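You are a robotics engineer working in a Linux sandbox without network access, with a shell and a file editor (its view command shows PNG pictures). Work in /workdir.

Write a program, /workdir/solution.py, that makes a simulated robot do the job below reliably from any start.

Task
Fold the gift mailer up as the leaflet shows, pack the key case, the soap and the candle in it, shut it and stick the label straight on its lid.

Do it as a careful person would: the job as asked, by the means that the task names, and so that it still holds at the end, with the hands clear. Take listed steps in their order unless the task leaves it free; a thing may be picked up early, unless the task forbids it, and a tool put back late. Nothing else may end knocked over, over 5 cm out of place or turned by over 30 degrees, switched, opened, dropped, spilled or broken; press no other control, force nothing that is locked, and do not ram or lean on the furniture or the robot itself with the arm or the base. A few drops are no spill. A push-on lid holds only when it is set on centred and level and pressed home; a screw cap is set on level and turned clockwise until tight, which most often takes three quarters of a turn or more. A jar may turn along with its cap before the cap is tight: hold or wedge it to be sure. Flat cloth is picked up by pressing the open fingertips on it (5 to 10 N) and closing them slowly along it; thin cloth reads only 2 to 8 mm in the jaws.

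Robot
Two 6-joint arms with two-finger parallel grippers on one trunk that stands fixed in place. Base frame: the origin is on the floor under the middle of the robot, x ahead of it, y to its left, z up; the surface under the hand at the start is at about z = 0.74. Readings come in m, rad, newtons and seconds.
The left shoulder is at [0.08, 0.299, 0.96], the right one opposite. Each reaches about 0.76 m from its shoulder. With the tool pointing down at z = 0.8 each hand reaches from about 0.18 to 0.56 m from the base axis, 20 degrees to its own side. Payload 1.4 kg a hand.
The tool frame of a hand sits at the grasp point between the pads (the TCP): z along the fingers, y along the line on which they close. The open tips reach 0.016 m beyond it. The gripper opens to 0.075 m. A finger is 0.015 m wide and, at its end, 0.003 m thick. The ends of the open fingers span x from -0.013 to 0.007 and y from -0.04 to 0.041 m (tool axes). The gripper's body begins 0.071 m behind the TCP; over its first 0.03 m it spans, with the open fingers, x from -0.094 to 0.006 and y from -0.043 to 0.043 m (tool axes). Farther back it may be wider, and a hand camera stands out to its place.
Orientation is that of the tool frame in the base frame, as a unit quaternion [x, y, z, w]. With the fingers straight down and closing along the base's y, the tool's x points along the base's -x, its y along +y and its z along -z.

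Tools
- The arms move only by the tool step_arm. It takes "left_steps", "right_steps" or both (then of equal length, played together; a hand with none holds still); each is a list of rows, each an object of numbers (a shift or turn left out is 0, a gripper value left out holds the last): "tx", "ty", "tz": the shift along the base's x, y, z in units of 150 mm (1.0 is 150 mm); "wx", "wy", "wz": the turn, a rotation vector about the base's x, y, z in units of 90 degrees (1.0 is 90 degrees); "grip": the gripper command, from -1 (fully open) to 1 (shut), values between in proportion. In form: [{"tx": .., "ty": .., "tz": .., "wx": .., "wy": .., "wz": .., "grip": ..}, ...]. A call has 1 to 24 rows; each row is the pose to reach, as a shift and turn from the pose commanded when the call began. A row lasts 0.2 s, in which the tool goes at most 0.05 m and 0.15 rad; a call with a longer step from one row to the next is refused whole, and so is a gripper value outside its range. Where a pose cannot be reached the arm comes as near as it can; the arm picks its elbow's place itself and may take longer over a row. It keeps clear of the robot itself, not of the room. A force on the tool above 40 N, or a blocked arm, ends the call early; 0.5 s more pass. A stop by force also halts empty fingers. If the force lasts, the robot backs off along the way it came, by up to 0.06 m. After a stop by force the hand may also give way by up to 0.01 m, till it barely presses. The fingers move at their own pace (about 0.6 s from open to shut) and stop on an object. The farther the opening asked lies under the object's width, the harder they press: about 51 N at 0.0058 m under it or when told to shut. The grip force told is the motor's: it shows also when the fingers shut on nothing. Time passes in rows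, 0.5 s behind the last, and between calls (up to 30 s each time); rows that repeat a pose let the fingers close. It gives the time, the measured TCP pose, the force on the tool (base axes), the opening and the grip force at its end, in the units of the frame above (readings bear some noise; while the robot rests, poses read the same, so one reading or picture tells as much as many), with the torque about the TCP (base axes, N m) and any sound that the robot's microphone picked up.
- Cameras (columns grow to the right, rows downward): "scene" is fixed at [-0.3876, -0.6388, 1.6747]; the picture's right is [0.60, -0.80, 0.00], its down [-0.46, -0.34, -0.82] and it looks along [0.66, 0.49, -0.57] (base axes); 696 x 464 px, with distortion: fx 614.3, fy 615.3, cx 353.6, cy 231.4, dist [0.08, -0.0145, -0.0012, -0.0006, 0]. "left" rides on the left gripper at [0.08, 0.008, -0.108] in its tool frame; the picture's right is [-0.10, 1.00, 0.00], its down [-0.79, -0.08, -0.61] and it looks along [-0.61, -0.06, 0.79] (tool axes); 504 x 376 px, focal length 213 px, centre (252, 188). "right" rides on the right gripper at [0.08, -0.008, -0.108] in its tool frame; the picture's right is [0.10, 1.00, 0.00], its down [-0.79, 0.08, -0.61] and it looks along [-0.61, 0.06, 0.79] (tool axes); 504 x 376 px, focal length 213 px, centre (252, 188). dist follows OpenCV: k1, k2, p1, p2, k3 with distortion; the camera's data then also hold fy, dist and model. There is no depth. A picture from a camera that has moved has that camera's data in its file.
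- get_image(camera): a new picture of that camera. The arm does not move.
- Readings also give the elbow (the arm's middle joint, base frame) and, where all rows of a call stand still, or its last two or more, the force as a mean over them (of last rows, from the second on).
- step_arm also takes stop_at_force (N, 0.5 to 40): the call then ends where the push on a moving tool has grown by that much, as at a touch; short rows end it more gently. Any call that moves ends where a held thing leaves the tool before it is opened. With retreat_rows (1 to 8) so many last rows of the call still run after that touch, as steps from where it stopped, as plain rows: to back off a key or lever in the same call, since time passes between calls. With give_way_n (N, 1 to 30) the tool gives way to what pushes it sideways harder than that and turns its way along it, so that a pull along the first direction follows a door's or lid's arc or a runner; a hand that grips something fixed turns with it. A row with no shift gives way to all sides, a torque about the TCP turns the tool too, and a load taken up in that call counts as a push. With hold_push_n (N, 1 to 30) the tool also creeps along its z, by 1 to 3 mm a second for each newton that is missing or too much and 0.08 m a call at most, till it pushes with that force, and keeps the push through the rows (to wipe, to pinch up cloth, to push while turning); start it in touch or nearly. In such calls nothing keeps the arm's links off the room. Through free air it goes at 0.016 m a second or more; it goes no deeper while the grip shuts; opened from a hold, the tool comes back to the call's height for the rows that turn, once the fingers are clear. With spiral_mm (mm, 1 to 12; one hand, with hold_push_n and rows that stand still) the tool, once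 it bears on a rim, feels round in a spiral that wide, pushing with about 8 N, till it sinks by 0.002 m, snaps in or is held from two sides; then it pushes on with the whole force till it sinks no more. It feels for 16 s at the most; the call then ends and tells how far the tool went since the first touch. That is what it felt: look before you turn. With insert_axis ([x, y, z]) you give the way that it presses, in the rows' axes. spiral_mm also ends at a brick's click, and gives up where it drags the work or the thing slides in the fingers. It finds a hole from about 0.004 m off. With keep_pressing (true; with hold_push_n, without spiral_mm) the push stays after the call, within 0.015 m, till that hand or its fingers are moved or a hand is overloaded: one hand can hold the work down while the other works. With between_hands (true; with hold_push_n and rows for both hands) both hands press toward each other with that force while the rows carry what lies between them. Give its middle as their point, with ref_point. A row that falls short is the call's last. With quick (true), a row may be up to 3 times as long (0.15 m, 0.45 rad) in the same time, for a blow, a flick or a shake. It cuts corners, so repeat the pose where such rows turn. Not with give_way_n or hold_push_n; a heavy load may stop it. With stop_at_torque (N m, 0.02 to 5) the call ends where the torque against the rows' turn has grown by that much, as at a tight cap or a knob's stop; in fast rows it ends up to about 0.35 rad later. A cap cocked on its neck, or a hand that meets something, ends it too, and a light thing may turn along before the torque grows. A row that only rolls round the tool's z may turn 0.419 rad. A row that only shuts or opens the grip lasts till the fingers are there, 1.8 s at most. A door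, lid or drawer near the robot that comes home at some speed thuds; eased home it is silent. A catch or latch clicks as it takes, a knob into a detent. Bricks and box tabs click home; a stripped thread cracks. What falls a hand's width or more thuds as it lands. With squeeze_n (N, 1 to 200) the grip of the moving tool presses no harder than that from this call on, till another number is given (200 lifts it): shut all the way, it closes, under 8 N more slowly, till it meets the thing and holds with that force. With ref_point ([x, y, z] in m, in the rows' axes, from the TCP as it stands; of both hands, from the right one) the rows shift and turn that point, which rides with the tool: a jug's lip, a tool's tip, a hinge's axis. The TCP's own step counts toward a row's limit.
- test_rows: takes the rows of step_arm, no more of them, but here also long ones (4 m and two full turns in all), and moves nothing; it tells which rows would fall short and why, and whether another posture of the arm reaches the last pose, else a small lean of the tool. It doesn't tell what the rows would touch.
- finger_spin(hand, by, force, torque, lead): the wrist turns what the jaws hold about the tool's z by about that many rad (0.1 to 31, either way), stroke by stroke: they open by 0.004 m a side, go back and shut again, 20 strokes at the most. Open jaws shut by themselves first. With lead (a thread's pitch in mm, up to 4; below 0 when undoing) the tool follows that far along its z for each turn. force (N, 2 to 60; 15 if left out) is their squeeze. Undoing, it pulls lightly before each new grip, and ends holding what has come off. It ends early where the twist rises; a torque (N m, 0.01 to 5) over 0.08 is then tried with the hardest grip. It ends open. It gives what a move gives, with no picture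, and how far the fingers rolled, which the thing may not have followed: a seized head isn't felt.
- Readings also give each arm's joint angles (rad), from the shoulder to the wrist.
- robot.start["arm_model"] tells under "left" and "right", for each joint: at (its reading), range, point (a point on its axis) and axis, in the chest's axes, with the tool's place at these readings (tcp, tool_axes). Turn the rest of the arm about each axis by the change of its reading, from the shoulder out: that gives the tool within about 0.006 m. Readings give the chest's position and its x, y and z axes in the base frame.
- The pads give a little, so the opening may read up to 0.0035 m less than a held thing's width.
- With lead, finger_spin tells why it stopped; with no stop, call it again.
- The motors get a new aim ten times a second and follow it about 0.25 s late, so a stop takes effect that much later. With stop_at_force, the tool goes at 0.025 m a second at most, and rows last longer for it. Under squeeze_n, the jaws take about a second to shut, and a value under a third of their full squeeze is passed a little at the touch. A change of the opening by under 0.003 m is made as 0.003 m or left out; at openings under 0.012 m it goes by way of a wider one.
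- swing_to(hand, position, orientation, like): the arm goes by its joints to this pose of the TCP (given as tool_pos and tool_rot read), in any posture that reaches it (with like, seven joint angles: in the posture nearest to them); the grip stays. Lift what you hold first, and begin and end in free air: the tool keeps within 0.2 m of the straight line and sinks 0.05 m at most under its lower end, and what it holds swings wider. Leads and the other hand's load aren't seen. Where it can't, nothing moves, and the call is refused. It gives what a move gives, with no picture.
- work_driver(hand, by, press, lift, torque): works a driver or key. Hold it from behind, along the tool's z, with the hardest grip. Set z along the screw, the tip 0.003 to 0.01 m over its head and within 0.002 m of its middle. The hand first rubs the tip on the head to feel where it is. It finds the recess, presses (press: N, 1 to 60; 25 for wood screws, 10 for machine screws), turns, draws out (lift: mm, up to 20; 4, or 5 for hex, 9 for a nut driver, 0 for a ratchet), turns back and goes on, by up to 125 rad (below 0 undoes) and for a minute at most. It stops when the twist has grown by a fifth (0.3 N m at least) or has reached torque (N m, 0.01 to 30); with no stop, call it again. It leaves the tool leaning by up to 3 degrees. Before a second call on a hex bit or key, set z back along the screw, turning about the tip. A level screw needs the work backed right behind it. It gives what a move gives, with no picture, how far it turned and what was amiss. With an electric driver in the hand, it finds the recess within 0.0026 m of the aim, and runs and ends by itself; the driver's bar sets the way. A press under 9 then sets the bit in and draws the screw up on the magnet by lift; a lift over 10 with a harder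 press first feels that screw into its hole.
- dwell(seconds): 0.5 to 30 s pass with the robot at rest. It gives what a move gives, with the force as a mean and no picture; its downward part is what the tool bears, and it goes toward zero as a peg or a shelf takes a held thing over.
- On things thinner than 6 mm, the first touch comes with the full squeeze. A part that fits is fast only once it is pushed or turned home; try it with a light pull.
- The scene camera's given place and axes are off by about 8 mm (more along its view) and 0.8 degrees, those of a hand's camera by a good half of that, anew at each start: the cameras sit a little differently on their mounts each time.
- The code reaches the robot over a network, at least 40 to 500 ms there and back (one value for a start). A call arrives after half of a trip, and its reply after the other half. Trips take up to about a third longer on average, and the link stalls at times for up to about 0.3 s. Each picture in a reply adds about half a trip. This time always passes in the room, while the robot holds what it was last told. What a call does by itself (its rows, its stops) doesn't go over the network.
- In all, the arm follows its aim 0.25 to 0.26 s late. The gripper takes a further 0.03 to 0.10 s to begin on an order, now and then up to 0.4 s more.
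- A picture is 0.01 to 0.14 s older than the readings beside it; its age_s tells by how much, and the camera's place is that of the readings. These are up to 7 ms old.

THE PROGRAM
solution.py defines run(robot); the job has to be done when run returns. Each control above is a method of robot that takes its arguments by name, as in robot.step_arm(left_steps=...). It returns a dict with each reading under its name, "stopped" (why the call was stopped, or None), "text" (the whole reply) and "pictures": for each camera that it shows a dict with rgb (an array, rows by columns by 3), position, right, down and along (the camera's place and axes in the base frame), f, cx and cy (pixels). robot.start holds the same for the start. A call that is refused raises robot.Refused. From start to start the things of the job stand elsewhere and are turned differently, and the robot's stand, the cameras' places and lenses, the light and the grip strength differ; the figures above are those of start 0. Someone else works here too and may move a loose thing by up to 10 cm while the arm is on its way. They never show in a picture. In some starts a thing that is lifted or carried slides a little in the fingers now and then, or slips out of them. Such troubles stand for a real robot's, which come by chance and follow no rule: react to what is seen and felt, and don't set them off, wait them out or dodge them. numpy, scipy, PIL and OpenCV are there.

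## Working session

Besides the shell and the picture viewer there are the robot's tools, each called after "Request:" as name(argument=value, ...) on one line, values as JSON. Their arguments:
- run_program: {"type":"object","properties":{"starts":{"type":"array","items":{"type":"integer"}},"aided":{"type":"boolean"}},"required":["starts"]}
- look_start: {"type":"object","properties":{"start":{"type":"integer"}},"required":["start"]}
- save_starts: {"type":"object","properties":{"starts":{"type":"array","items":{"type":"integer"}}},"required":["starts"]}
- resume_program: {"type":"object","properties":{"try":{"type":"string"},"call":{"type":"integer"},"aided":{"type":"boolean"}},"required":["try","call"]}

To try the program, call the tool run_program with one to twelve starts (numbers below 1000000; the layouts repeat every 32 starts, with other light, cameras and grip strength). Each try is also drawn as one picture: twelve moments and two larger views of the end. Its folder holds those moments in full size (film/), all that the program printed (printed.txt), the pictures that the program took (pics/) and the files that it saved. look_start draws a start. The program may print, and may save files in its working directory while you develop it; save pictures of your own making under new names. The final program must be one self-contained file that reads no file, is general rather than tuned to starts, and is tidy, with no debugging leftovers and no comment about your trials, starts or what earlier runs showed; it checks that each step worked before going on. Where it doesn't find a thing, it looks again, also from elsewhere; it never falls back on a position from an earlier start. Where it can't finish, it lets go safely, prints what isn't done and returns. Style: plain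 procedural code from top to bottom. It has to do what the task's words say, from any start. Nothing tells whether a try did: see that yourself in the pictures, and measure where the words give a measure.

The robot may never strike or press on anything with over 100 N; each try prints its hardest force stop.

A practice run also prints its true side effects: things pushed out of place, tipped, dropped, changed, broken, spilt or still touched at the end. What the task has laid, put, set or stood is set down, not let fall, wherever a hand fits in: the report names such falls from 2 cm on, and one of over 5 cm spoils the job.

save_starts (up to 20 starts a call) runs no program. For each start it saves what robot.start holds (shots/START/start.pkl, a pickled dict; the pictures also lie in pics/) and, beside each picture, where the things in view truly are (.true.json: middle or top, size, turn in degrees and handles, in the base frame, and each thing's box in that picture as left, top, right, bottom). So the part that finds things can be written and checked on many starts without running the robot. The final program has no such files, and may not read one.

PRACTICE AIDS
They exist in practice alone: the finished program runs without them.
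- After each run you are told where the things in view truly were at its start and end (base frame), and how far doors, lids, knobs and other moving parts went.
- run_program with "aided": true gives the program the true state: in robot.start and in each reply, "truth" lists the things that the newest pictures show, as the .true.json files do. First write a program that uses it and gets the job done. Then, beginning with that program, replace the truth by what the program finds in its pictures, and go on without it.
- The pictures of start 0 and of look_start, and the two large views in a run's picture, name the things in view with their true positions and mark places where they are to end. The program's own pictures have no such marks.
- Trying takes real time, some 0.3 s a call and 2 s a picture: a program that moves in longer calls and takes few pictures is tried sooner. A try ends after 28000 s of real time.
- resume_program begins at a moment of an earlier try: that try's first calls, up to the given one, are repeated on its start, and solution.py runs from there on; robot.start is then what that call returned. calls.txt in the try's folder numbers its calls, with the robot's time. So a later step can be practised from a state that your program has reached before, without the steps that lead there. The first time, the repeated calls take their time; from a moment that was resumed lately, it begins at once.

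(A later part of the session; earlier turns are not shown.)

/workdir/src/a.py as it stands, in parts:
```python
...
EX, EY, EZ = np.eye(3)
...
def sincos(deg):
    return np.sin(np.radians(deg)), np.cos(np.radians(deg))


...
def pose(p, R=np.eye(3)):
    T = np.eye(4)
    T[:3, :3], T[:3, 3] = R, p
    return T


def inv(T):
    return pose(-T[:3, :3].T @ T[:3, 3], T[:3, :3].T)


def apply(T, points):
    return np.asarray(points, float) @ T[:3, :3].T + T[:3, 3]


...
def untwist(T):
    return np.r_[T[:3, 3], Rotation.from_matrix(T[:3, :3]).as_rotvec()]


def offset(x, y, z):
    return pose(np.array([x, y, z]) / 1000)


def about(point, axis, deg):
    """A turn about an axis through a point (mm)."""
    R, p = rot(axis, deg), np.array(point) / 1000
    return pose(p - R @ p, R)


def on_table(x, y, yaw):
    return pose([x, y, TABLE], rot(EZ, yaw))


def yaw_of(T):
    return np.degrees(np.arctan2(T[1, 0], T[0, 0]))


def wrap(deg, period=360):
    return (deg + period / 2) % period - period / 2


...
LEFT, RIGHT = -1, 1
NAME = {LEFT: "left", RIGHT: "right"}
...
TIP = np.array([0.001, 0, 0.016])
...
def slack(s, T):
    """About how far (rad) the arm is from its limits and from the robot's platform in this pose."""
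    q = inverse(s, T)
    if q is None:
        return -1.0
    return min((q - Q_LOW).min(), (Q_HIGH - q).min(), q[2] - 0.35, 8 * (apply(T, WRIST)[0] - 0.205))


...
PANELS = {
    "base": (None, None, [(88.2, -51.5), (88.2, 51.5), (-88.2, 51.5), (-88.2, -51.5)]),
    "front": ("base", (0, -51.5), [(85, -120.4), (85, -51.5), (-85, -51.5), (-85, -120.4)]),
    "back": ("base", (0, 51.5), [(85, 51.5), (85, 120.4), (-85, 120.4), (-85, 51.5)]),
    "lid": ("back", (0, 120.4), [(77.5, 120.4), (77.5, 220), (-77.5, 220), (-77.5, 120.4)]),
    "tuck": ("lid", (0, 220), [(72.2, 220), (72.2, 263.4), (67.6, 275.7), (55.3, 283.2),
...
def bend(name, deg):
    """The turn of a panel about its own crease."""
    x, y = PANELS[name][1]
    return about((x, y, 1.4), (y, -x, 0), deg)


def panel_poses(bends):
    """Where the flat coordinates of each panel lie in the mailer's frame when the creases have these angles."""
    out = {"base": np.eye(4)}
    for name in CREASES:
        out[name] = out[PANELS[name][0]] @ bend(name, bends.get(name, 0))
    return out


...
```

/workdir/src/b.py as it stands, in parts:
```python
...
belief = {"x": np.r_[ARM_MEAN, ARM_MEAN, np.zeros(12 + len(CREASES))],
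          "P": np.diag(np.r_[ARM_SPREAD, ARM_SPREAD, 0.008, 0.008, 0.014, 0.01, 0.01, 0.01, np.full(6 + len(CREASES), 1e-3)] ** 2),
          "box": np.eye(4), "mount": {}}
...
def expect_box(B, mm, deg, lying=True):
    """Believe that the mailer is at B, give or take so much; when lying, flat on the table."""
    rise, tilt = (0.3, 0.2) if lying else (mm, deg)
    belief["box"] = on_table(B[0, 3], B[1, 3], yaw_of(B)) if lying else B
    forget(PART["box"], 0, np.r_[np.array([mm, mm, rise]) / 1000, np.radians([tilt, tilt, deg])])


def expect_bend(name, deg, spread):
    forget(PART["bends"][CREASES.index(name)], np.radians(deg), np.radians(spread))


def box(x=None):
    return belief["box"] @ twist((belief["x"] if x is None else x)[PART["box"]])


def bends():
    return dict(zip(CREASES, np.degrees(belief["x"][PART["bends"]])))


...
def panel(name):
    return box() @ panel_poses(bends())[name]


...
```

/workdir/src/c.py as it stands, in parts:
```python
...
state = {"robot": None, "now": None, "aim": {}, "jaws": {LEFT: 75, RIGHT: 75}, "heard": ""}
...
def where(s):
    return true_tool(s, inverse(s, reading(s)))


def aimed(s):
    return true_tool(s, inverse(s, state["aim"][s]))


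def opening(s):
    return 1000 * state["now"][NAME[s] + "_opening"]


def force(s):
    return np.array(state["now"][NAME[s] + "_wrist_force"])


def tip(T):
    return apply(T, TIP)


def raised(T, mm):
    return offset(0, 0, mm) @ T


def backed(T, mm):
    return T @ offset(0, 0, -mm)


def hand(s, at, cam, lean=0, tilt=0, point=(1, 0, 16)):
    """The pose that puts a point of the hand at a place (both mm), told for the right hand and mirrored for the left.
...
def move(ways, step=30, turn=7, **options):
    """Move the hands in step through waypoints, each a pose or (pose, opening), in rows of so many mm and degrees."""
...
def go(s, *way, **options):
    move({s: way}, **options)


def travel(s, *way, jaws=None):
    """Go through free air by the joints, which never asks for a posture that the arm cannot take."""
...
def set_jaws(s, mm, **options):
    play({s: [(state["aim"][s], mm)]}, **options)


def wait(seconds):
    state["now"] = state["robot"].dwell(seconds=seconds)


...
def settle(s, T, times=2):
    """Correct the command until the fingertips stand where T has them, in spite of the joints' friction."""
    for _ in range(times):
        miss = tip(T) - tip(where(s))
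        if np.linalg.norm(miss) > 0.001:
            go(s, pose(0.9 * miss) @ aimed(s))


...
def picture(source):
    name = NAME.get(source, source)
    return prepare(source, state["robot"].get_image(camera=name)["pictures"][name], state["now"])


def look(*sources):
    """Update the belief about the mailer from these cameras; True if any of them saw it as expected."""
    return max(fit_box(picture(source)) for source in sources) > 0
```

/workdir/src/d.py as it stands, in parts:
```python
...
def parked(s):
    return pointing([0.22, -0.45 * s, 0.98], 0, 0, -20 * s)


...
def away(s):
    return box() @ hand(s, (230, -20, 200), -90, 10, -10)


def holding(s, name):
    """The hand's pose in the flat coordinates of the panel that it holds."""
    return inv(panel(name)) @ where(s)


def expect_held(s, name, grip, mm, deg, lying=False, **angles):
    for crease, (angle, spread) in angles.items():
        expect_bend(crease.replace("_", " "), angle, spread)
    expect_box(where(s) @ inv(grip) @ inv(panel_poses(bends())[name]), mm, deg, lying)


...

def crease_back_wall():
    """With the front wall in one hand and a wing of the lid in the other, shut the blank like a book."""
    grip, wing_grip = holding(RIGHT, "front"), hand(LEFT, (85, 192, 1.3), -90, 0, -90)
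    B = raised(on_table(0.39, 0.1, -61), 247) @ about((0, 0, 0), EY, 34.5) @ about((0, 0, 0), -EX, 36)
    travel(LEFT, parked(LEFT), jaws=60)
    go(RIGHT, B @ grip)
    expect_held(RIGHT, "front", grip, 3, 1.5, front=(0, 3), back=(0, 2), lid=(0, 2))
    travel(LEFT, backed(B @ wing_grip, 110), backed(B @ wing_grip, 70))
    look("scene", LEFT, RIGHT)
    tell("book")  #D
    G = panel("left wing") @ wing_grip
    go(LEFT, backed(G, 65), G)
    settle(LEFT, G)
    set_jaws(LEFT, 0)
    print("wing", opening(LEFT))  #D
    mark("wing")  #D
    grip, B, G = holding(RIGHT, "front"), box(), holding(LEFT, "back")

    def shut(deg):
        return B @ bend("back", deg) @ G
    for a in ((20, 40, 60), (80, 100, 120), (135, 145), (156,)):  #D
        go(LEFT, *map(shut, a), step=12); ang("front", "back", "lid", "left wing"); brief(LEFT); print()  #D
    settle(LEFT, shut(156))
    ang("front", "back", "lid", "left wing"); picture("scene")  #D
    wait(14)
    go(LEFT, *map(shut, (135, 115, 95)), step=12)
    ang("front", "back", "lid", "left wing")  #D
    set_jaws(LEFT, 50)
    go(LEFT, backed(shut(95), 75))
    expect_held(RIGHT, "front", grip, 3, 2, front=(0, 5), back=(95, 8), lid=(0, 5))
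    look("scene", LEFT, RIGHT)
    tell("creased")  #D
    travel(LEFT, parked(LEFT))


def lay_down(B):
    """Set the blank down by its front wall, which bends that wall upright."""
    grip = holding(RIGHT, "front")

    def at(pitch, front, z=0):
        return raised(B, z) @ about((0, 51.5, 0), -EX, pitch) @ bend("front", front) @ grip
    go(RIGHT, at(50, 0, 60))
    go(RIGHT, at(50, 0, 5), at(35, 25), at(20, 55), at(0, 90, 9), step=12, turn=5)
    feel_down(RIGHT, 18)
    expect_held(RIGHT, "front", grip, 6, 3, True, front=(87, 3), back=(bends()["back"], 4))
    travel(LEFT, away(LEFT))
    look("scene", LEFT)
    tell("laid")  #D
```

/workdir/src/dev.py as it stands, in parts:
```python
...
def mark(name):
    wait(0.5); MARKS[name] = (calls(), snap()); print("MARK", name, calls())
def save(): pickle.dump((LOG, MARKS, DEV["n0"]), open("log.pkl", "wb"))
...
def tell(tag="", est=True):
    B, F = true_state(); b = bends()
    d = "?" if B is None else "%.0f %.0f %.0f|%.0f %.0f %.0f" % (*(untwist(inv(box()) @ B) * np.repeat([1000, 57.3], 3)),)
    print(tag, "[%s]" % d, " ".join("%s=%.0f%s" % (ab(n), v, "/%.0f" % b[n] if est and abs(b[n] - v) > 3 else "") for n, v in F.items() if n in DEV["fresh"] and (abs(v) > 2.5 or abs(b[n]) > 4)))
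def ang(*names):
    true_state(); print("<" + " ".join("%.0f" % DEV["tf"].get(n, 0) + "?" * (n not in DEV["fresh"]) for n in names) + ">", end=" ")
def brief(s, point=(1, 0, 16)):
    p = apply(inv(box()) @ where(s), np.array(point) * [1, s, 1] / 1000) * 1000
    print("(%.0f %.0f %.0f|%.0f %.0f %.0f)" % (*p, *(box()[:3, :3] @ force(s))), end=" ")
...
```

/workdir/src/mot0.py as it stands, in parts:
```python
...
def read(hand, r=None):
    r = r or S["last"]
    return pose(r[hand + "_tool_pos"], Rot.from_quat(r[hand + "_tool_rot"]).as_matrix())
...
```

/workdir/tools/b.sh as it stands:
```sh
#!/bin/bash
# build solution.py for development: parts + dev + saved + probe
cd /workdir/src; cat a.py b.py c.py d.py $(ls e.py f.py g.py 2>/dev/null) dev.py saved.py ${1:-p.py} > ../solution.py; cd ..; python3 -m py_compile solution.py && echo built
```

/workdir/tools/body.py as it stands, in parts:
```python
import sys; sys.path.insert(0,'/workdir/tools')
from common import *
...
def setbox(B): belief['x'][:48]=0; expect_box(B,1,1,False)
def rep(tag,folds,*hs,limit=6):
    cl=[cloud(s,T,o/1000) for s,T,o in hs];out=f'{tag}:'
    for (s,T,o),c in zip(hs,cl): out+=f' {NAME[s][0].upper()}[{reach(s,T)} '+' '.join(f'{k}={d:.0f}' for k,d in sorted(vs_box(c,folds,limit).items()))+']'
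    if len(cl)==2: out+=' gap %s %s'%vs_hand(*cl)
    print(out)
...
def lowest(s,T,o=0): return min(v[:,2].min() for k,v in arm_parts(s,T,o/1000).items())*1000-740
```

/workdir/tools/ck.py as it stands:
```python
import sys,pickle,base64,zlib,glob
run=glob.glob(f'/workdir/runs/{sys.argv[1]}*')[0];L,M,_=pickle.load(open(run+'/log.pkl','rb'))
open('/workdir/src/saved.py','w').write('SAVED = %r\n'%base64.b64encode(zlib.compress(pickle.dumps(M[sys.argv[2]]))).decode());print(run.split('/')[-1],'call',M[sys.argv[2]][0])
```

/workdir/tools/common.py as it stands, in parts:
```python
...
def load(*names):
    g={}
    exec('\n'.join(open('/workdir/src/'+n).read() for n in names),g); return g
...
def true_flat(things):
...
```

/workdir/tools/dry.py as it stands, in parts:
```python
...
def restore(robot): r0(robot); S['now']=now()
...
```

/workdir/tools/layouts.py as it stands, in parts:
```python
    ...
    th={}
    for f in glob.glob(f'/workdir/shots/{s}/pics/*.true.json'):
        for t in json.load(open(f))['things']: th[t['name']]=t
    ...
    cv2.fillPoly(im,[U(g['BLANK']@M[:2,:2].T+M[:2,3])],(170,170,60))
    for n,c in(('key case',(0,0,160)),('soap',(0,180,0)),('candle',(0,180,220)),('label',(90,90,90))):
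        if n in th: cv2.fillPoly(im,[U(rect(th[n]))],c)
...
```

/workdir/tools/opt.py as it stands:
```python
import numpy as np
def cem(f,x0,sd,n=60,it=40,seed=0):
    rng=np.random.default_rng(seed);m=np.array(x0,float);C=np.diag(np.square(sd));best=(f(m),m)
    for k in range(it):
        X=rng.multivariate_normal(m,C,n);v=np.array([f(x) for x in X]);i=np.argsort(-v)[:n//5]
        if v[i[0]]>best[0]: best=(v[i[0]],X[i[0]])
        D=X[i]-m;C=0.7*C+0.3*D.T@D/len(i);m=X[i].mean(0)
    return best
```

```bash
cd /workdir; cat > tmp/t.py <<'E'
import sys; sys.path.insert(0,'/workdir/tools')
from body import *
WG=hand(1,(50,-99.5,1.4),0,42,90);wg=hand(-1,(85,192,1.3),-90,0,-90)
B=raised(on_table(0.39,0.1,-61),247)@about((0,0,0),EY,34.5)@about((0,0,0),-EX,36);setbox(B)
for b,l in((139,18),(156,0),(160,0),(160,8),(165,0),(165,8),(170,0),(176,-13)):
    F={'back':b,'lid':l};T=B@panel_poses(F)['lid']@wg
    rep(f'{b} {l} z={apply(inv(B)@T,TIP)[2]*1000:.0f} sl={slack(-1,T):.2f}',F,(1,B@WG,2),(-1,T,2),limit=10)
import json
for s in range(32):
    th={}
    for f in glob.glob(f'/workdir/shots/{s}/pics/*.true.json'):
        for t in json.load(open(f))['things']: th[t['name']]=t
    M=true_flat(th.values())
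    print(s,'box %.2f %.2f %.0f'%(M[0,3],M[1,3],wrap(yaw_of(M)+90)),*['%s %.2f %.2f %.0f'%(n[:3],*th[n]['centre'][:2],th[n]['yaw']) if n in th else n[:3]+' ?' for n in('key case','soap','candle','label','label feeder')],sep=' | ')
E
python3 tmp/t.py
```

```text
139 18 z=75 sl=0.70: R[ f+/front=0 f+/right front ear=8 f-/front=0 f-/right front ear=8 tip+/front=0 tip-/front=0] L[ f+/left wing=0 f-/left wing=0 tip+/left wing=0 tip+/lid=7 tip-/left wing=0 tip-/lid=7] gap 999 
156 0 z=59 sl=0.56: R[ f+/front=0 f+/right front ear=8 f-/front=0 f-/right front ear=8 tip+/front=0 tip-/front=0] L[ camera/left inner=1 f+/left wing=0 f-/left wing=0 tip+/left wing=0 tip+/lid=7 tip-/left wing=0 tip-/lid=7] gap 999 
160 0 z=50 sl=0.47: R[ f+/front=0 f+/right front ear=8 f-/front=0 f-/right front ear=8 tip+/front=0 tip-/front=0] L[ camera/left inner=0 f+/left wing=0 f-/left wing=0 tip+/left wing=0 tip+/lid=7 tip-/left wing=0 tip-/lid=7] gap 999 
160 8 z=40 sl=0.36: R[ f+/front=0 f+/right front ear=8 f-/front=0 f-/right front ear=8 tip+/front=0 tip-/front=0] L[ camera/left inner=1 f+/left wing=0 f-/left wing=0 tip+/left wing=0 tip+/lid=8 tip-/left wing=0 tip-/lid=8] gap 999 
165 0 z=38 sl=0.36: R[ f+/front=0 f+/right front ear=8 f-/front=0 f-/right front ear=8 tip+/front=0 tip-/front=0] L[ camera/left inner=0 f+/left wing=0 f-/left wing=0 stalk/left inner=8 tip+/left wing=0 tip+/lid=7 tip-/left wing=0 tip-/lid=7] gap 999 
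165 8 z=28 sl=0.25: R[ f+/front=0 f+/right front ear=8 f-/front=0 f-/right front ear=8 tip+/front=0 tip-/front=0] L[ camera/left inner=0 f+/left wing=0 f-/left front ear=8 f-/left wing=0 stalk/left inner=9 tip+/left wing=0 tip+/lid=7 tip-/left wing=0 tip-/lid=7] gap 999 
170 0 z=26 sl=0.25: R[ f+/front=0 f+/right front ear=8 f-/front=0 f-/right front ear=8 tip+/front=0 tip-/front=0] L[ camera/left inner=0 f+/left wing=0 f-/left front ear=6 f-/left wing=0 stalk/left inner=3 tip+/left wing=0 tip+/lid=7 tip-/left wing=0 tip-/lid=7] gap 999 
176 -13 z=27 sl=0.30: R[ f+/front=0 f+/right front ear=8 f-/front=0 f-/right front ear=8 tip+/front=0 tip-/front=0] L[ camera/left inner=0 f+/left wing=0 f-/left front ear=7 f-/left wing=0 stalk/left inner=0 tip+/left wing=0 tip+/lid=7 tip-/left wing=0 tip-/lid=7] gap 999 
0 | box 0.32 0.07 -2 | key 0.40 0.43 -178 | soa 0.47 0.30 -167 | can 0.58 0.41 -177 | lab 0.50 -0.34 -56 | lab ?
1 | box 0.48 0.04 -151 | key 0.29 0.49 -33 | soa 0.30 0.35 -180 | can 0.41 0.37 -90 | lab 0.29 -0.33 -112 | lab 0.33 -0.34 -112
2 | box 0.47 -0.01 -82 | key 0.65 0.22 25 | soa 0.37 0.24 -67 | can 0.55 0.29 170 | lab 0.56 -0.40 -117 | lab 0.59 -0.42 -117
3 | box 0.37 -0.02 -7 | key 0.59 0.30 -3 | soa 0.57 0.21 38 | can 0.60 0.42 88 | lab 0.49 -0.40 -60 | lab ?
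4 | box 0.38 0.09 18 | key 0.45 0.41 5 | soa 0.61 0.40 32 | can 0.33 0.46 157 | lab 0.50 -0.23 -118 | lab 0.53 -0.25 -118
5 | box 0.41 -0.12 1 | key 0.34 0.24 83 | soa 0.56 0.19 -46 | can 0.44 0.40 160 | lab 0.50 -0.41 -96 | lab ?
6 | box 0.35 0.10 -35 | key 0.26 0.30 90 | soa 0.60 0.38 -8 | can 0.32 0.43 -84 | lab 0.28 -0.25 -116 | lab 0.32 -0.27 -116
7 | box 0.42 0.04 7 | key 0.41 0.52 -42 | soa 0.42 0.38 59 | can 0.67 0.26 16 | lab 0.39 -0.26 -114 | lab 0.42 -0.28 -114
8 | box 0.48 0.20 -175 | key 0.34 0.47 -170 | soa 0.33 0.37 135 | can 0.48 0.53 -120 | lab 0.43 -0.27 -112 | lab ?
9 | box 0.35 0.01 -2 | key 0.65 0.31 112 | soa 0.42 0.36 13 | can 0.48 0.25 -59 | lab 0.29 -0.35 -105 | lab 0.33 -0.36 -105
10 | box 0.36 -0.03 19 | key 0.43 0.37 158 | soa 0.41 0.25 176 | can 0.52 0.26 3 | lab 0.45 -0.39 -102 | lab ?
11 | box 0.46 0.03 -14 | key 0.62 0.37 164 | soa 0.41 0.41 95 | can 0.48 0.35 -18 | lab 0.56 -0.34 -123 | lab ?
12 | box 0.52 0.06 146 | key 0.41 0.34 39 | soa 0.56 0.44 36 | can 0.64 0.35 -111 | lab 0.51 -0.32 -113 | lab ?
13 | box 0.39 -0.00 25 | key 0.41 0.33 5 | soa 0.64 0.35 -138 | can 0.59 0.24 72 | lab 0.40 -0.33 -115 | lab 0.43 -0.35 -115
14 | box 0.40 -0.05 -18 | key 0.52 0.32 -33 | soa 0.33 0.28 174 | can 0.57 0.10 165 | lab 0.49 -0.33 -66 | lab ?
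15 | box 0.36 0.11 -32 | key 0.29 0.47 132 | soa 0.35 0.35 12 | can 0.54 0.34 -167 | lab 0.46 -0.25 -119 | lab ?
16 | box 0.46 -0.10 120 | key 0.40 0.37 85 | soa 0.60 0.34 111 | can 0.45 0.26 -54 | lab 0.38 -0.35 -90 | lab ?
17 | box 0.47 0.06 -49 | key 0.52 0.27 30 | soa 0.44 0.38 22 | can 0.41 0.27 1 | lab 0.45 -0.34 -95 | lab ?
18 | box 0.46 -0.09 46 | key 0.53 0.19 -87 | soa 0.40 0.20 -121 | can 0.41 0.32 171 | lab 0.52 -0.44 -88 | lab 0.56 -0.43 -88
19 | box 0.36 0.07 -43 | key 0.30 0.40 79 | soa 0.30 0.29 -121 | can 0.56 0.30 -82 | lab 0.45 -0.27 -59 | lab ?
20 | box 0.40 -0.00 -22 | key 0.64 0.33 51 | soa 0.57 0.22 -123 | can 0.35 0.31 -173 | lab 0.38 -0.39 -112 | lab ?
21 | box 0.35 -0.01 5 | key 0.29 0.32 12 | soa 0.50 0.26 -178 | can 0.39 0.45 45 | lab 0.47 -0.34 -76 | lab ?
22 | box 0.42 -0.12 6 | key 0.31 0.15 -135 | soa 0.31 0.28 -88 | can 0.45 0.22 -50 | lab 0.45 -0.43 -99 | lab 0.48 -0.44 -99
23 | box 0.38 0.06 -25 | key 0.34 0.36 -119 | soa 0.45 0.46 143 | can 0.52 0.32 93 | lab 0.42 -0.25 -74 | lab 0.45 -0.24 -74
24 | box 0.47 -0.06 23 | key 0.35 0.30 34 | soa 0.36 0.45 96 | can 0.53 0.27 109 | lab 0.37 -0.36 -61 | lab 0.40 -0.34 -61
25 | box 0.39 0.06 -58 | key 0.42 0.37 -119 | soa 0.49 0.50 45 | can 0.51 0.27 72 | lab 0.27 -0.26 -89 | lab 0.31 -0.26 -89
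26 | box 0.46 -0.05 76 | key 0.60 0.23 132 | soa 0.58 0.39 147 | can 0.45 0.36 86 | lab 0.46 -0.41 -86 | lab 0.50 -0.40 -86
27 | box 0.41 -0.04 -17 | key 0.53 0.40 -76 | soa 0.57 0.24 46 | can 0.35 0.19 -71 | lab 0.54 -0.37 -94 | lab 0.58 -0.38 -94
28 | box 0.44 0.14 -54 | key 0.34 0.36 76 | soa 0.50 0.33 15 | can 0.57 0.45 62 | lab 0.41 -0.32 -129 | lab ?
29 | box 0.50 -0.00 131 | key 0.37 0.43 22 | soa 0.50 0.46 -49 | can 0.62 0.30 -127 | lab 0.47 -0.27 -57 | lab 0.50 -0.25 -57
30 | box 0.32 0.02 -30 | key 0.25 0.21 93 | soa 0.55 0.28 20 | can 0.53 0.13 9 | lab 0.43 -0.41 -87 | lab ?
31 | box 0.45 0.07 12 | key 0.40 0.37 56 | soa 0.51 0.42 -156 | can 0.66 0.35 -163 | lab 0.54 -0.32 -53 | lab ?
```

```bash
cd /workdir; cat > tmp/t.py <<'E'
import sys; sys.path.insert(0,'/workdir/tools')
from body import *
from opt import cem
WG=hand(1,(50,-99.5,1.4),0,42,90)
def mk(v): return raised(on_table(v[0],v[1],v[2]),v[3])@about((0,0,0),EY,v[4])@about((0,0,0),-EX,v[5]), hand(-1,(85,v[7],1.3),-90,v[6],-90)
def pts(F): return np.vstack([apply(T,np.c_[np.array(PANELS[n][2])/1000,np.zeros(len(PANELS[n][2]))]) for n,T in panel_poses(F).items()])
PT=np.vstack([pts({'back':b}) for b in(0,45,90,130,165)]);BK={b:bend('back',b) for b in(0,25,50,75,100,125,150,170)}
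def f(v):
    B,wg=mk(v);p=apply(B,PT)
    s=[slack(1,B@WG),slack(-1,backed(B@wg,100)),slack(-1,backed(B@BK[100]@wg,80))]+[slack(-1,B@T@wg) for T in BK.values()]
    return min(*s,0.3)+0.02*np.mean(s)-20*max(0,0.80-p[:,2].min())-20*max(0,p[:,0].max()-0.69)-20*max(0,0.21-p[:,0].min())-0.05*max(0,v[6]+22)-0.05*max(0,abs(v[7]-185)-8)-0.01*max(0,v[3]-260)
for seed in range(3):
    sc,v=cem(f,[.39,.1,-61,247,34,36,-25,188],[.03,.04,15,30,15,15,5,3],n=70,it=40,seed=seed);print(round(sc,2),v)
    B,wg=mk(v);setbox(B)
    for b,l in((0,0),(60,0),(120,0),(160,5),(168,0)):
        F={'back':b,'lid':l};T=B@panel_poses(F)['lid']@wg
        rep(f'{b} {l} sl={slack(-1,T):.2f}',F,(1,B@WG,2),(-1,T,2),limit=7)
E
python3 tmp/t.py | sed 's/f+\/front=0 f-\/front=0 tip+\/front=0 tip-\/front=0//; s/[ft][a-z]*[+-]\/left wing=0//g'
```

```text
0.14 [  0.44   0.02 -50.76 222.69  21.04  32.27 -21.89 178.48]
0 0 sl=0.17: R[ ] L[    tip+/lid=5  tip-/lid=5] gap 999 
60 0 sl=0.52: R[ ] L[    tip+/lid=5  tip-/lid=5] gap 999 
120 0 sl=0.65: R[ ] L[    tip+/lid=5  tip-/lid=5] gap 999 
160 5 sl=0.31: R[ ] L[    tip+/lid=5  tip-/lid=5] gap 999 
168 0 sl=0.20: R[ ] L[ camera/left inner=2    tip+/lid=5  tip-/lid=5] gap 999 
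0.13 [  0.44   0.05 -46.93 200.41  25.72  25.59 -21.93 184.  ]
0 0 sl=0.24: R[ ] L[    tip+/lid=5  tip-/lid=5] gap 999 
60 0 sl=0.38: R[ ] L[    tip+/lid=5  tip-/lid=5] gap 999 
120 0 sl=0.60: R[ ] L[    tip+/lid=5  tip-/lid=5] gap 999 
160 5 sl=0.28: R[ ] L[    tip+/lid=5  tip-/lid=5] gap 999 
168 0 sl=0.18: R[ ] L[ camera/left inner=2    tip+/lid=5  tip-/lid=5] gap 999 
0.15 [  0.44   0.02 -50.65 219.25  20.65  30.56 -22.01 179.86]
0 0 sl=0.17: R[ ] L[    tip+/lid=5  tip-/lid=5] gap 999 
60 0 sl=0.51: R[ ] L[    tip+/lid=5  tip-/lid=5] gap 999 
120 0 sl=0.67: R[ ] L[    tip+/lid=5  tip-/lid=5] gap 999 
160 5 sl=0.30: R[ ] L[    tip+/lid=5  tip-/lid=5] gap 999 
168 0 sl=0.19: R[ ] L[ camera/left inner=2    tip+/lid=5  tip-/lid=5] gap 999 
```

```bash
cd /workdir; cat > tmp/t.py <<'E'
import sys; sys.path.insert(0,'/workdir/tools')
from common import *
g=load('a.py','b.py','c.py','dev.py');np.set_printoptions(precision=1);globals().update({k:v for k,v in g.items() if not k.startswith('__')})
L,M,n0=pickle.load(open('/workdir/runs/038_start9/log.pkl','rb'))
st,b,d=M['wing'][1];belief.update(b)
state['now']=L[53][1];R0=where(1);grip=holding(1,'front');B0=box();G=holding(-1,'back')
for i in (53,54,55,56,57,59,61,62,63):
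    state['now']=L[i][1];B=where(1)@inv(grip)
    d=untwist(inv(B0)@B)*np.repeat([1000,57.3],3)
    X=inv(B)@where(-1)@inv(G);a=np.degrees(np.arctan2(X[2,1],X[1,1]));e=untwist(inv(bend('back',a)@G)@inv(B)@where(-1))
    p=(inv(bend('back',a))@inv(B)@where(-1))[:3,3]-G[:3,3]
    print(i+1,d,'angle %.0f'%a,p*1000,force(1),force(-1))
E
python3 tmp/t.py
```

```text
Traceback (most recent call last):
  File "/workdir/tmp/t.py", line 6, in <module>
    state['now']=L[53][1];R0=where(1);grip=holding(1,'front');B0=box();G=holding(-1,'back')
                                           ^^^^^^^
NameError: name 'holding' is not defined
```

```bash
cd /workdir; sed -i "s/'c.py','dev.py'/'c.py','d.py','dev.py'/" tmp/t.py; python3 tmp/t.py
```

```text
54 [-0.   0.   1.9  2.1  0.   0. ] angle -2 [ 0.   0.  -3.7] [-0.5  0.4  0.4] [-0.8 -1.1 -0.1]
55 [-0.6 -0.8 -0.   2.  -0.6  0.3] angle 59 [  1.6   5.3 -11.8] [-1.4 -5.4 -0.4] [6.6 7.7 3. ]
56 [-2.2 -1.1 -3.9  1.1 -0.4  0.6] angle 120 [  2.    3.8 -14.5] [-0.4 -2.5  0.4] [5.3 1.8 2.6]
57 [-1.5 -0.8 -4.9  0.9 -0.2  0.5] angle 145 [  1.3   2.2 -14. ] [-0.9 -1.4  0.3] [3.5 0.7 2.7]
58 [-2.5 -1.1 -6.   0.7 -0.4  0.7] angle 157 [  0.6   2.4 -19.8] [-1.8 -0.8 -0.4] [3.7 0.4 4.1]
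60 [-1.7 -0.7 -9.3 -0.  -0.3  0.6] angle 159 [  0.9   2.3 -18.6] [-1.8 -2.8 -0.3] [3.  2.7 2.8]
62 [-1.4 -0.3 -9.5 -0.1 -0.2  0.5] angle 159 [  0.9   2.4 -17.3] [-1.8 -2.6  0.1] [2.  2.8 1.5]
63 [-1.2 -0.7 -0.3  1.6 -0.1  0.3] angle 94 [ 1.5  0.6 -4.8] [-0.7 -1.3  0.3] [-3.7 -1.  -3. ]
64 [-1.3 -0.6 -0.2  1.6 -0.1  0.3] angle 94 [ 1.5 -0.7 -3.6] [ 0.5 -0.4 -0.5] [2.2 0.2 1.5]
```

```bash
cd /workdir; ls src/old; for r in 033 034 035 036 037; do echo "== $r"; awk '/^def run/{p=1} p' runs/${r}_*/solution.py | cut -c1-220; done | head -120
```

```text
box.py
calib.py
dev.py
kin.py
mot.py
mot0.py
p1.py
p2.py
p3.py
saved.py
vis0.py
== 033
def run(robot):
  try:
    restore(robot); s = -1; e = -1
    def P(a, r=35, z=37):
        sn, cs = sincos(a)
        return hand(s, (85 + r * cs + 3 * sn, e * (51.5 - r * sn + 3 * cs), z), 180, -40, np.interp(a, [80, 140], [-12, 14]), (4, 0, 15))
    def A(): ang("left front ear")
    swing(HAND[s], P(-10, 110, 130)); go(s, [P(-12, 85, 60), P(-18, 65), P(-18)], 0); picture("left")
    low = -18
    for top, hold in ((30, 0), (60, 0), (60, 15), (60, 0), (100, 0), (100, 15), (130, 0), (150, 0), (170, 0), (170, 15)):
        go(s, [P(a) for a in np.linspace(low, top, 8)], step=0.008); print(top, hold, end=" "); A(); brief(s, (4, 0, 15))
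        if hold: wait(hold); A()
        low = top * 0.5 - 20
        go(s, [P(a) for a in np.linspace(top, low, 6)], step=0.02); print("free", end=""); A(); wait(5); A(); print()
    wait(30); A(); picture("left")
  finally: save()
== 034
def run(robot):
  try:
    restore(robot); s = -1; h = HAND[s]
    go(s, hand(s, (200, -20, 130), 180, -40, 0)); swing(h, away(s)); tlook("scene")
    S = lambda x, z, tilt, lean=30, o=0: (hand(s, (x, 5, z), -90, lean, -tilt, (1, o / 2, 16)), o)
    H = aimed(HAND[-s]); up = lambda z: shift(H, [0, 0, z / 1000])
    move(**{h: [S(265, 80, 45, 20), S(260, 18, 50, 20)], HAND[-s]: up(40)}); go(s, S(212, 15, 50, 20), step=0.02); tell()
    move(**{h: [S(203, 48, 50, 20), S(180, 75, 50)], HAND[-s]: [up(10), up(-1)]}, step=0.012); picture("left"); picture("right"); sw(s)
    go(s, [S(150, 92, 50), S(160, 60, 50, 30, 55)], step=0.012); sw(s); print()
    for x in (140, 120, 105, 91):
        go(s, S(x, 50, 50, 35, 60), step=0.01); sw(s); brief(s, (1, 30, 16))
    picture("left"); picture("right"); print()
    for tilt in (35, 20, 5):
        go(s, S(91, 48, tilt, 40, 60), step=0.01); sw(s); brief(s, (1, 30, 16))
    picture("left"); picture("right"); mark("over")
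    for o in (45, 30, 18):
        go(s, S(91, 42, 0, 40, o), step=0.005); sw(s); print(state["now"][h + "_opening"], end=" ")
    picture("left"); picture("right")
    go(s, S(85, 42, 0, 40, 0), step=0.002); sw(s); print(state["now"][h + "_opening"], state["now"][h + "_grip_force"]); wait(3); sw(s)
    picture("left"); picture("right")
    go(s, aimed(h), 40); sw(s); go(s, aimed(h) @ pose([0, 0, -0.07], np.eye(3))); sw(s); picture("left"); mark("closed")
    go(-s, H, 50); sw(s); go(-s, H @ pose([0, 0, -0.07], np.eye(3))); sw(s); picture("right"); picture("scene"); wait(5); sw(s)
  finally: save()
== 035
def run(robot):
  try:
    restore(robot); s = -1; h = HAND[s]
    go(s, hand(s, (200, -20, 130), 180, -40, 0)); swing(h, away(s)); tlook("scene")
    S = lambda x, z, tilt, lean=30, o=0: (hand(s, (x, 5, z), -90, lean, -tilt, (1, -o / 2, 16)), o)
    H = aimed(HAND[-s]); up = lambda z: shift(H, [0, 0, z / 1000])
    move(**{h: [S(265, 80, 45, 20), S(260, 18, 50, 20)], HAND[-s]: up(40)}); go(s, S(212, 15, 50, 20), step=0.02); tell()
    move(**{h: [S(203, 48, 50, 20), S(180, 75, 50)], HAND[-s]: [up(10), up(-1)]}, step=0.012); picture("left"); picture("right"); sw(s)
    go(s, [S(150, 92, 50), S(160, 60, 50, 30, 55)], step=0.012); sw(s); print()
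    for x in (140, 120, 105, 91):
        go(s, S(x, 50, 50, 35, 60), step=0.01); sw(s); brief(s, (1, -30, 16))
    picture("left"); picture("right"); print()
    for tilt in (35, 20, 5):
        go(s, S(91, 48, tilt, 40, 60), step=0.01); sw(s); brief(s, (1, -30, 16))
    picture("left"); picture("right"); mark("over")
    for o in (45, 30, 18):
        go(s, S(91, 42, 0, 40, o), step=0.005); sw(s); print(state["now"][h + "_opening"], end=" ")
    picture("left"); picture("right")
    go(s, S(85, 42, 0, 40, 0), step=0.002); sw(s); print(state["now"][h + "_opening"], state["now"][h + "_grip_force"]); wait(3); sw(s)
    picture("left"); picture("right")
    go(s, aimed(h), 40); sw(s); go(s, aimed(h) @ pose([0, 0, -0.07], np.eye(3))); sw(s); picture("left"); mark("closed")
    go(-s, H, 50); sw(s); go(-s, H @ pose([0, 0, -0.07], np.eye(3))); sw(s); picture("right"); picture("scene"); wait(5); sw(s)
  finally: save()
== 036
def run(robot):
  try:
    restore(robot); s = -1; h = HAND[s]
    S = lambda x, z, tilt, lean=30, o=0: (hand(s, (x, 5, z), -90, lean, -tilt, (1, -o / 2, 16)), o)
    H = aimed(HAND[-s])
    for z, lean, o in ((42, 35, 45), (28, 28, 40), (18, 25, 32), (14, 25, 24), (14, 25, 18), (14, 25, 14), (14, 25, 10)):
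        go(s, S(90, z, 0, lean, o), step=0.005); sw(s); print(state["now"][h + "_opening"], state["now"][h + "_grip_force"])
    picture("left"); picture("right")
    go(s, S(85, 14, 0, 25, 0), step=0.002); sw(s); print(state["now"][h + "_opening"], state["now"][h + "_grip_force"]); wait(1); sw(s)
    picture("left"); picture("right")
    go(s, aimed(h), 30); sw(s); go(s, aimed(h) @ pose([0, 0, -0.09], np.eye(3))); sw(s); picture("left"); mark("closed")
    go(-s, H, 50); sw(s); go(-s, H @ pose([0, 0, -0.07], np.eye(3))); sw(s); picture("right"); picture("scene"); wait(5); sw(s)
  finally: save()
== 037
def run(robot):
  try:
    restore(robot); s = -1; h = HAND[s]
    H = aimed(HAND[-s])
    P = lambda z, o=0, x=83.5: (hand(s, (x, 0, z), -90, 15, 0), o)
    go(s, [P(95, 30), P(95)]); go(s, P(78)); settle(s, P(78)[0]); picture("right"); picture("left")
    for z in (72, 68, 64, 60, 56):
        go(s, P(z), step=0.002); sw(s); brief(s); print()
    picture("right"); go(s, P(95)); sw(s); print("released")
    S = lambda z, o: (hand(s, (85, 5, z), -90, 25, 0), o)
    go(s, [S(95, 30), S(14, 30)], step=0.02); go(s, S(14, 0), squeeze_n=10); wait(1); sw(s); print(state["now"][h + "_opening"])
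    B = box_pose(); F = lambda d: B @ about([0, -0.0515, 0.0014], [1, 0, 0], d) @ inv(B) @ H
    for d in (10, 20, 30, 45, 55, 40, 30, 20, 10, 0):
        go(-s, F(d), step=0.004); sw(s); brief(-s); print()
    go(s, aimed(h), 30); go(s, aimed(h) @ pose([0, 0, -0.09], np.eye(3))); sw(s)
    go(-s, H, 50); sw(s); picture("right"); picture("left")
  finally: save()
```

```bash
cd /workdir; cat > tmp/t.py <<'E'
import sys; sys.path.insert(0,'/workdir/tools')
from body import *
def ear(s,e,a,r,z,lean,tilt,cam=180):
    sn,cs=sincos(a);return box()@hand(s,(85+r*cs+3*sn,e*(51.5-r*sn+3*cs),z),cam,lean,tilt,(4,0,15))
s=-1
for B in (on_table(.39,.05,-97),):
  setbox(B);H=(1,B@hand(1,(50,-51.5,49),0,42,0),2)
  for e,nm in((1,'left back ear'),(-1,'left front ear')):
    for a,r,z,lean,tilt in ([(-20,60,45,-40,0),(-20,36,35,-40,0),(0,35,35,-40,-5),(30,35,35,-40,-5),(60,35,32,-40,0),(90,35,30,-35,-10),(120,35,30,-30,-20),(150,35,30,-30,-28),(170,35,30,-30,-32)] if e>0 else
       [(-20,60,45,-40,-12),(-20,36,37,-40,-12),(0,35,37,-40,-12),(45,35,37,-40,-12),(90,35,37,-40,-8),(120,35,37,-40,5),(150,35,37,-40,14),(170,35,37,-40,14)]):
        F={'front':90,'back':88,'lid':6,'left back ear':90*(e<0),nm:max(a,0)};T=ear(s,e,a,r,z,lean,tilt)
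        rep(f'{e} {a} {slack(s,T):.2f} low={lowest(s,T):.0f}',F,(s,T,0),H,limit=10)
E
python3 tmp/t.py | sed 's/R\[.*\]//; s/left //g'
```

```text
1 -20 0.62 low=26: L[ ]  gap 999 
1 -20 0.68 low=16: L[ f+/back ear=5 tip+/back ear=8]  gap 999 
1 0 0.70 low=15: L[ f+/back ear=0 f-/back ear=0 tip+/back ear=0 tip-/back ear=0]  gap 999 
1 30 0.70 low=15: L[ f+/back ear=0 f-/back ear=2 tip+/back ear=0 tip-/back ear=0]  gap 999 
1 60 0.66 low=13: L[ f+/back ear=3 f+/inner=10 f-/back ear=5 f-/inner=10 tip+/back ear=0 tip-/back ear=0]  gap 999 
1 90 0.57 low=20: L[ f+/back ear=6 f-/back ear=6 rail/wing=5 tip+/back ear=0 tip-/back ear=0]  gap 999 
1 120 0.47 low=24: L[ f+/back ear=7 f-/back ear=5 rail/wing=10 tip+/back ear=0 tip-/back ear=0]  gap 66 camera/f-
1 150 0.43 low=22: L[ f+/back ear=9 f-/back ear=6 rail/wing=5 tip+/back ear=1 tip-/back ear=0]  gap 51 camera/f+
1 170 0.42 low=19: L[ f+/back=8 f+/back ear=6 f-/back=5 f-/back ear=4 rail/wing=0 rail/lid=10 tip+/back=6 tip+/back ear=1 tip-/back=4 tip-/back ear=0]  gap 46 camera/f-
-1 -20 0.72 low=25: L[ ]  gap 999 
-1 -20 0.71 low=17: L[ tip-/front ear=10]  gap 999 
-1 0 0.76 low=17: L[ f+/front ear=3 f-/front ear=0 tip+/front ear=0 tip-/front ear=0]  gap 999 
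-1 45 0.73 low=17: L[ f+/front ear=7 f-/front ear=4 tip+/front ear=0 tip-/front ear=0]  gap 999 
-1 90 0.62 low=17: L[ f+/front ear=7 f-/front ear=7 tip+/front ear=0 tip-/front ear=0]  gap 999 
-1 120 0.55 low=17: L[ f+/front ear=5 f-/front ear=7 tip+/front ear=0 tip-/front ear=0]  gap 999 
-1 150 0.49 low=17: L[ f+/front ear=3 f-/front ear=6 tip+/front ear=0 tip-/front ear=1]  gap 999 
-1 170 0.47 low=17: L[ f+/front=2 f+/front ear=1 f-/front=6 f-/front ear=5 tip+/front=3 tip+/front ear=0 tip-/front=6 tip-/front ear=1]  gap 999 
```

```bash
cd /workdir; python3 - <<'E'
s=open('src/d.py').read()
a=s.index('def crease_back_wall');b=s.index('def lay_down')
s=s[:a]+'''def crease_back_wall():
    """With the front wall in one hand and a wing of the lid in the other, shut the blank like a book."""
    grip, wing_grip = holding(RIGHT, "front"), hand(LEFT, (85, 182, 1.3), -90, -22, -90)
    B = raised(on_table(0.44, 0.02, -51), 220) @ about((0, 0, 0), EY, 21) @ about((0, 0, 0), -EX, 31)
    travel(LEFT, parked(LEFT), jaws=60)
    go(RIGHT, B @ grip)
    expect_held(RIGHT, "front", grip, 3, 1.5, front=(0, 3), back=(0, 2), lid=(0, 2))
    travel(LEFT, backed(B @ wing_grip, 100), backed(B @ wing_grip, 70))
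    look("scene")
    tell("book")  #D
    G = panel("left wing") @ wing_grip
    go(LEFT, backed(G, 65), G)
    settle(LEFT, G)
    set_jaws(LEFT, 0)
    print("wing", opening(LEFT))  #D
    mark("wing")  #D
    grip, G = holding(RIGHT, "front"), holding(LEFT, "back")

    def shut(deg, beyond=0):
        return where(RIGHT) @ inv(grip) @ bend("back", deg) @ offset(0, 0, beyond) @ G
    go(LEFT, *[shut(deg, 10) for deg in range(20, 161, 20)], step=12)
    for _ in range(3):
        go(LEFT, pose(tip(shut(163)) - tip(where(LEFT))) @ aimed(LEFT))
        ang("front", "back", "lid", "left wing"); print(1000 * (tip(shut(163)) - tip(where(LEFT))))  #D
    picture("scene")  #D
    wait(14)
    go(LEFT, *map(shut, (140, 120, 100)), step=12)
    ang("front", "back", "lid", "left wing")  #D
    set_jaws(LEFT, 50)
    go(LEFT, backed(shut(100), 75))
    expect_held(RIGHT, "front", grip, 3, 2, front=(0, 5), back=(88, 8), lid=(4, 5))
    look("scene", RIGHT)
    tell("creased")  #D
    travel(LEFT, parked(LEFT))


'''+s[b:]
open('src/d.py','w').write(s)
E
cat > src/e.py <<'E'


def front_grip(s):
    return hand(s, (50, -51.5, 49), 0, 42, 0)


def expect_standing(s, mm=4, deg=2):
    """The mailer lies on the table, with its front wall in this hand."""
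    expect_box(where(s) @ inv(state["grip"]) @ inv(bend("front", bends()["front"])), mm, deg)


def inspect(s, *others):
    travel(s, away(s))
    return look("scene", s, *others)


def fold_ears(s):
    """Push both ears of a side round until they lie on their walls, from where they spring back to a right angle."""
    B = box()

    def push(e, deg, r=36, up=0):
        sn, cs = sincos(deg)
        if e > 0:
            z, lean, tilt = 32, -33, np.interp(deg, (0, 60, 120, 170), (0, -3, -25, -38))
        else:
            z, lean, tilt = 37, -40, np.interp(deg, (80, 150), (-12, 16))
        return B @ hand(s, (85 + r * cs + 3 * sn, e * (51.5 - r * sn + 3 * cs), z + up), 180, lean, tilt, (4, 0, 15))
    for e, name in ((1, NAME[s] + " back ear"), (-1, NAME[s] + " front ear")):
        travel(s, push(e, 10, 85, 45), jaws=0)
        go(s, push(e, -12, 75, 10), push(e, -22, 50), *[push(e, deg) for deg in range(-20, 181, 20)], step=10)
        ang(name, "front", "back"); brief(s, (4, 0, 15))  #D
        wait(4)
        go(s, *[push(e, deg) for deg in (150, 120, 90, 60)], push(e, 30, 70, 20), step=15)
        ang(name, "front", "back"); print()  #D
        expect_bend(name, 90, 8)
    expect_bend("back", bends()["back"], 4)
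    expect_standing(-s)
    inspect(s)
    tell("ears")  #D


def roll_side(s):
    """Raise a side flap, roll it over the ears between the open fingers, pinch it and press its tab home."""
    B, H, word = box(), aimed(-s), NAME[s]

    def jaws(x, z, tilt, lean, gap):
        return B @ hand(s, (x, -2, z), -90, lean, -tilt, (1, -gap / 2, 16)), gap

    def sw(): ang(word + " outer", word + " top", word + " inner", "back")  #D
    tipped = B @ about((-88 * s, 0, 0), -s * EY, 18) @ inv(B) @ H
    move({s: [jaws(250, 150, 35, 15, 0), jaws(243, 72, 45, 15, 0)], -s: [tipped]})
    go(s, jaws(197, 66, 48, 20, 0), step=15)
    move({s: [jaws(182, 75, 50, 30, 0)], -s: [H]}, step=10, turn=3)
    sw(); picture(-s)  #D
    go(s, jaws(150, 92, 50, 30, 0), jaws(160, 60, 50, 32, 55), step=12)
    sw()  #D
    go(s, jaws(140, 50, 50, 35, 60), jaws(91, 50, 50, 35, 60), step=8)
    sw(); picture(-s)  #D
    go(s, jaws(91, 48, 35, 40, 60), jaws(91, 48, 5, 40, 60), step=10, turn=4)
    sw()  #D
    go(s, jaws(90, 42, 0, 37, 45), jaws(90, 28, 0, 35, 40), jaws(90, 19, 0, 35, 32), step=5)
    sw(); picture(-s)  #D
    go(s, *[jaws(90, 18, 0, 35, gap) for gap in (28, 24, 20, 16, 12)], jaws(85, 18, 0, 35, 0), step=2)
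    set_jaws(s, 0)
    sw(); print(opening(s)); picture(-s)  #D
    go(s, jaws(99, 18, 0, 35, 28))
    go(s, jaws(99, 90, 0, 35, 28), jaws(84, 90, 0, 35, 0))
    sw()  #D
    state["heard"] = ""
    for z in (78, 70, 66, 62):
        go(s, jaws(84, z, 0, 35, 0), step=3)
        sw(); brief(s)  #D
        if "click" in state["heard"]:
            break
    go(s, jaws(84, 100, 0, 35, 0))
    for part in ("outer", "top", "inner"):
        expect_bend(f"{word} {part}", 90, 4)
    expect_standing(-s)
    inspect(s)
    tell("rolled")  #D


def change_hands(s, B):
    """Take the front wall over with this hand, and move the mailer to B."""
    G = panel("front") @ inv(bend("front", 90)) @ front_grip(s)
    travel(s, backed(G, 110), jaws=30)
    go(s, backed(G, 40), G)
    settle(s, G)
    set_jaws(s, 0)
    print("front", opening(s))  #D
    state["grip"] = holding(s, "front")
    set_jaws(-s, 30)
    go(-s, backed(aimed(-s), 70))
    travel(-s, parked(-s))
    slide(s, B)


def slide(s, B):
    H = B @ inv(box()) @ aimed(s)
    go(s, raised(aimed(s), 3), raised(H, 3), H, step=15, turn=4)
    expect_standing(s)
    inspect(-s)
    tell("slid")  #D
E
sed -i 's/    grip = holding(RIGHT, "front")\n\n    def at/XX/' src/d.py
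python3 - <<'E'
s=open('/workdir/src/d.py').read()
s=s.replace('''    grip = holding(RIGHT, "front")

    def at(''','''    grip = state["grip"] = holding(RIGHT, "front")

    def at(''')
open('/workdir/src/d.py','w').write(s)
E
cat > src/p.py <<'E'
def run(robot):
  try:
    restore(robot)
    crease_back_wall(); mark("creased"); lay_down(on_table(0.39, -0.02, -97)); mark("laid")
    fold_ears(LEFT); mark("ears"); roll_side(LEFT); mark("rolled")
  finally: save()
E
python3 tools/ck.py 038 handed; tools/b.sh; python3 tools/dry.py
```

```text
038_start9 call 43
built
dry done
```

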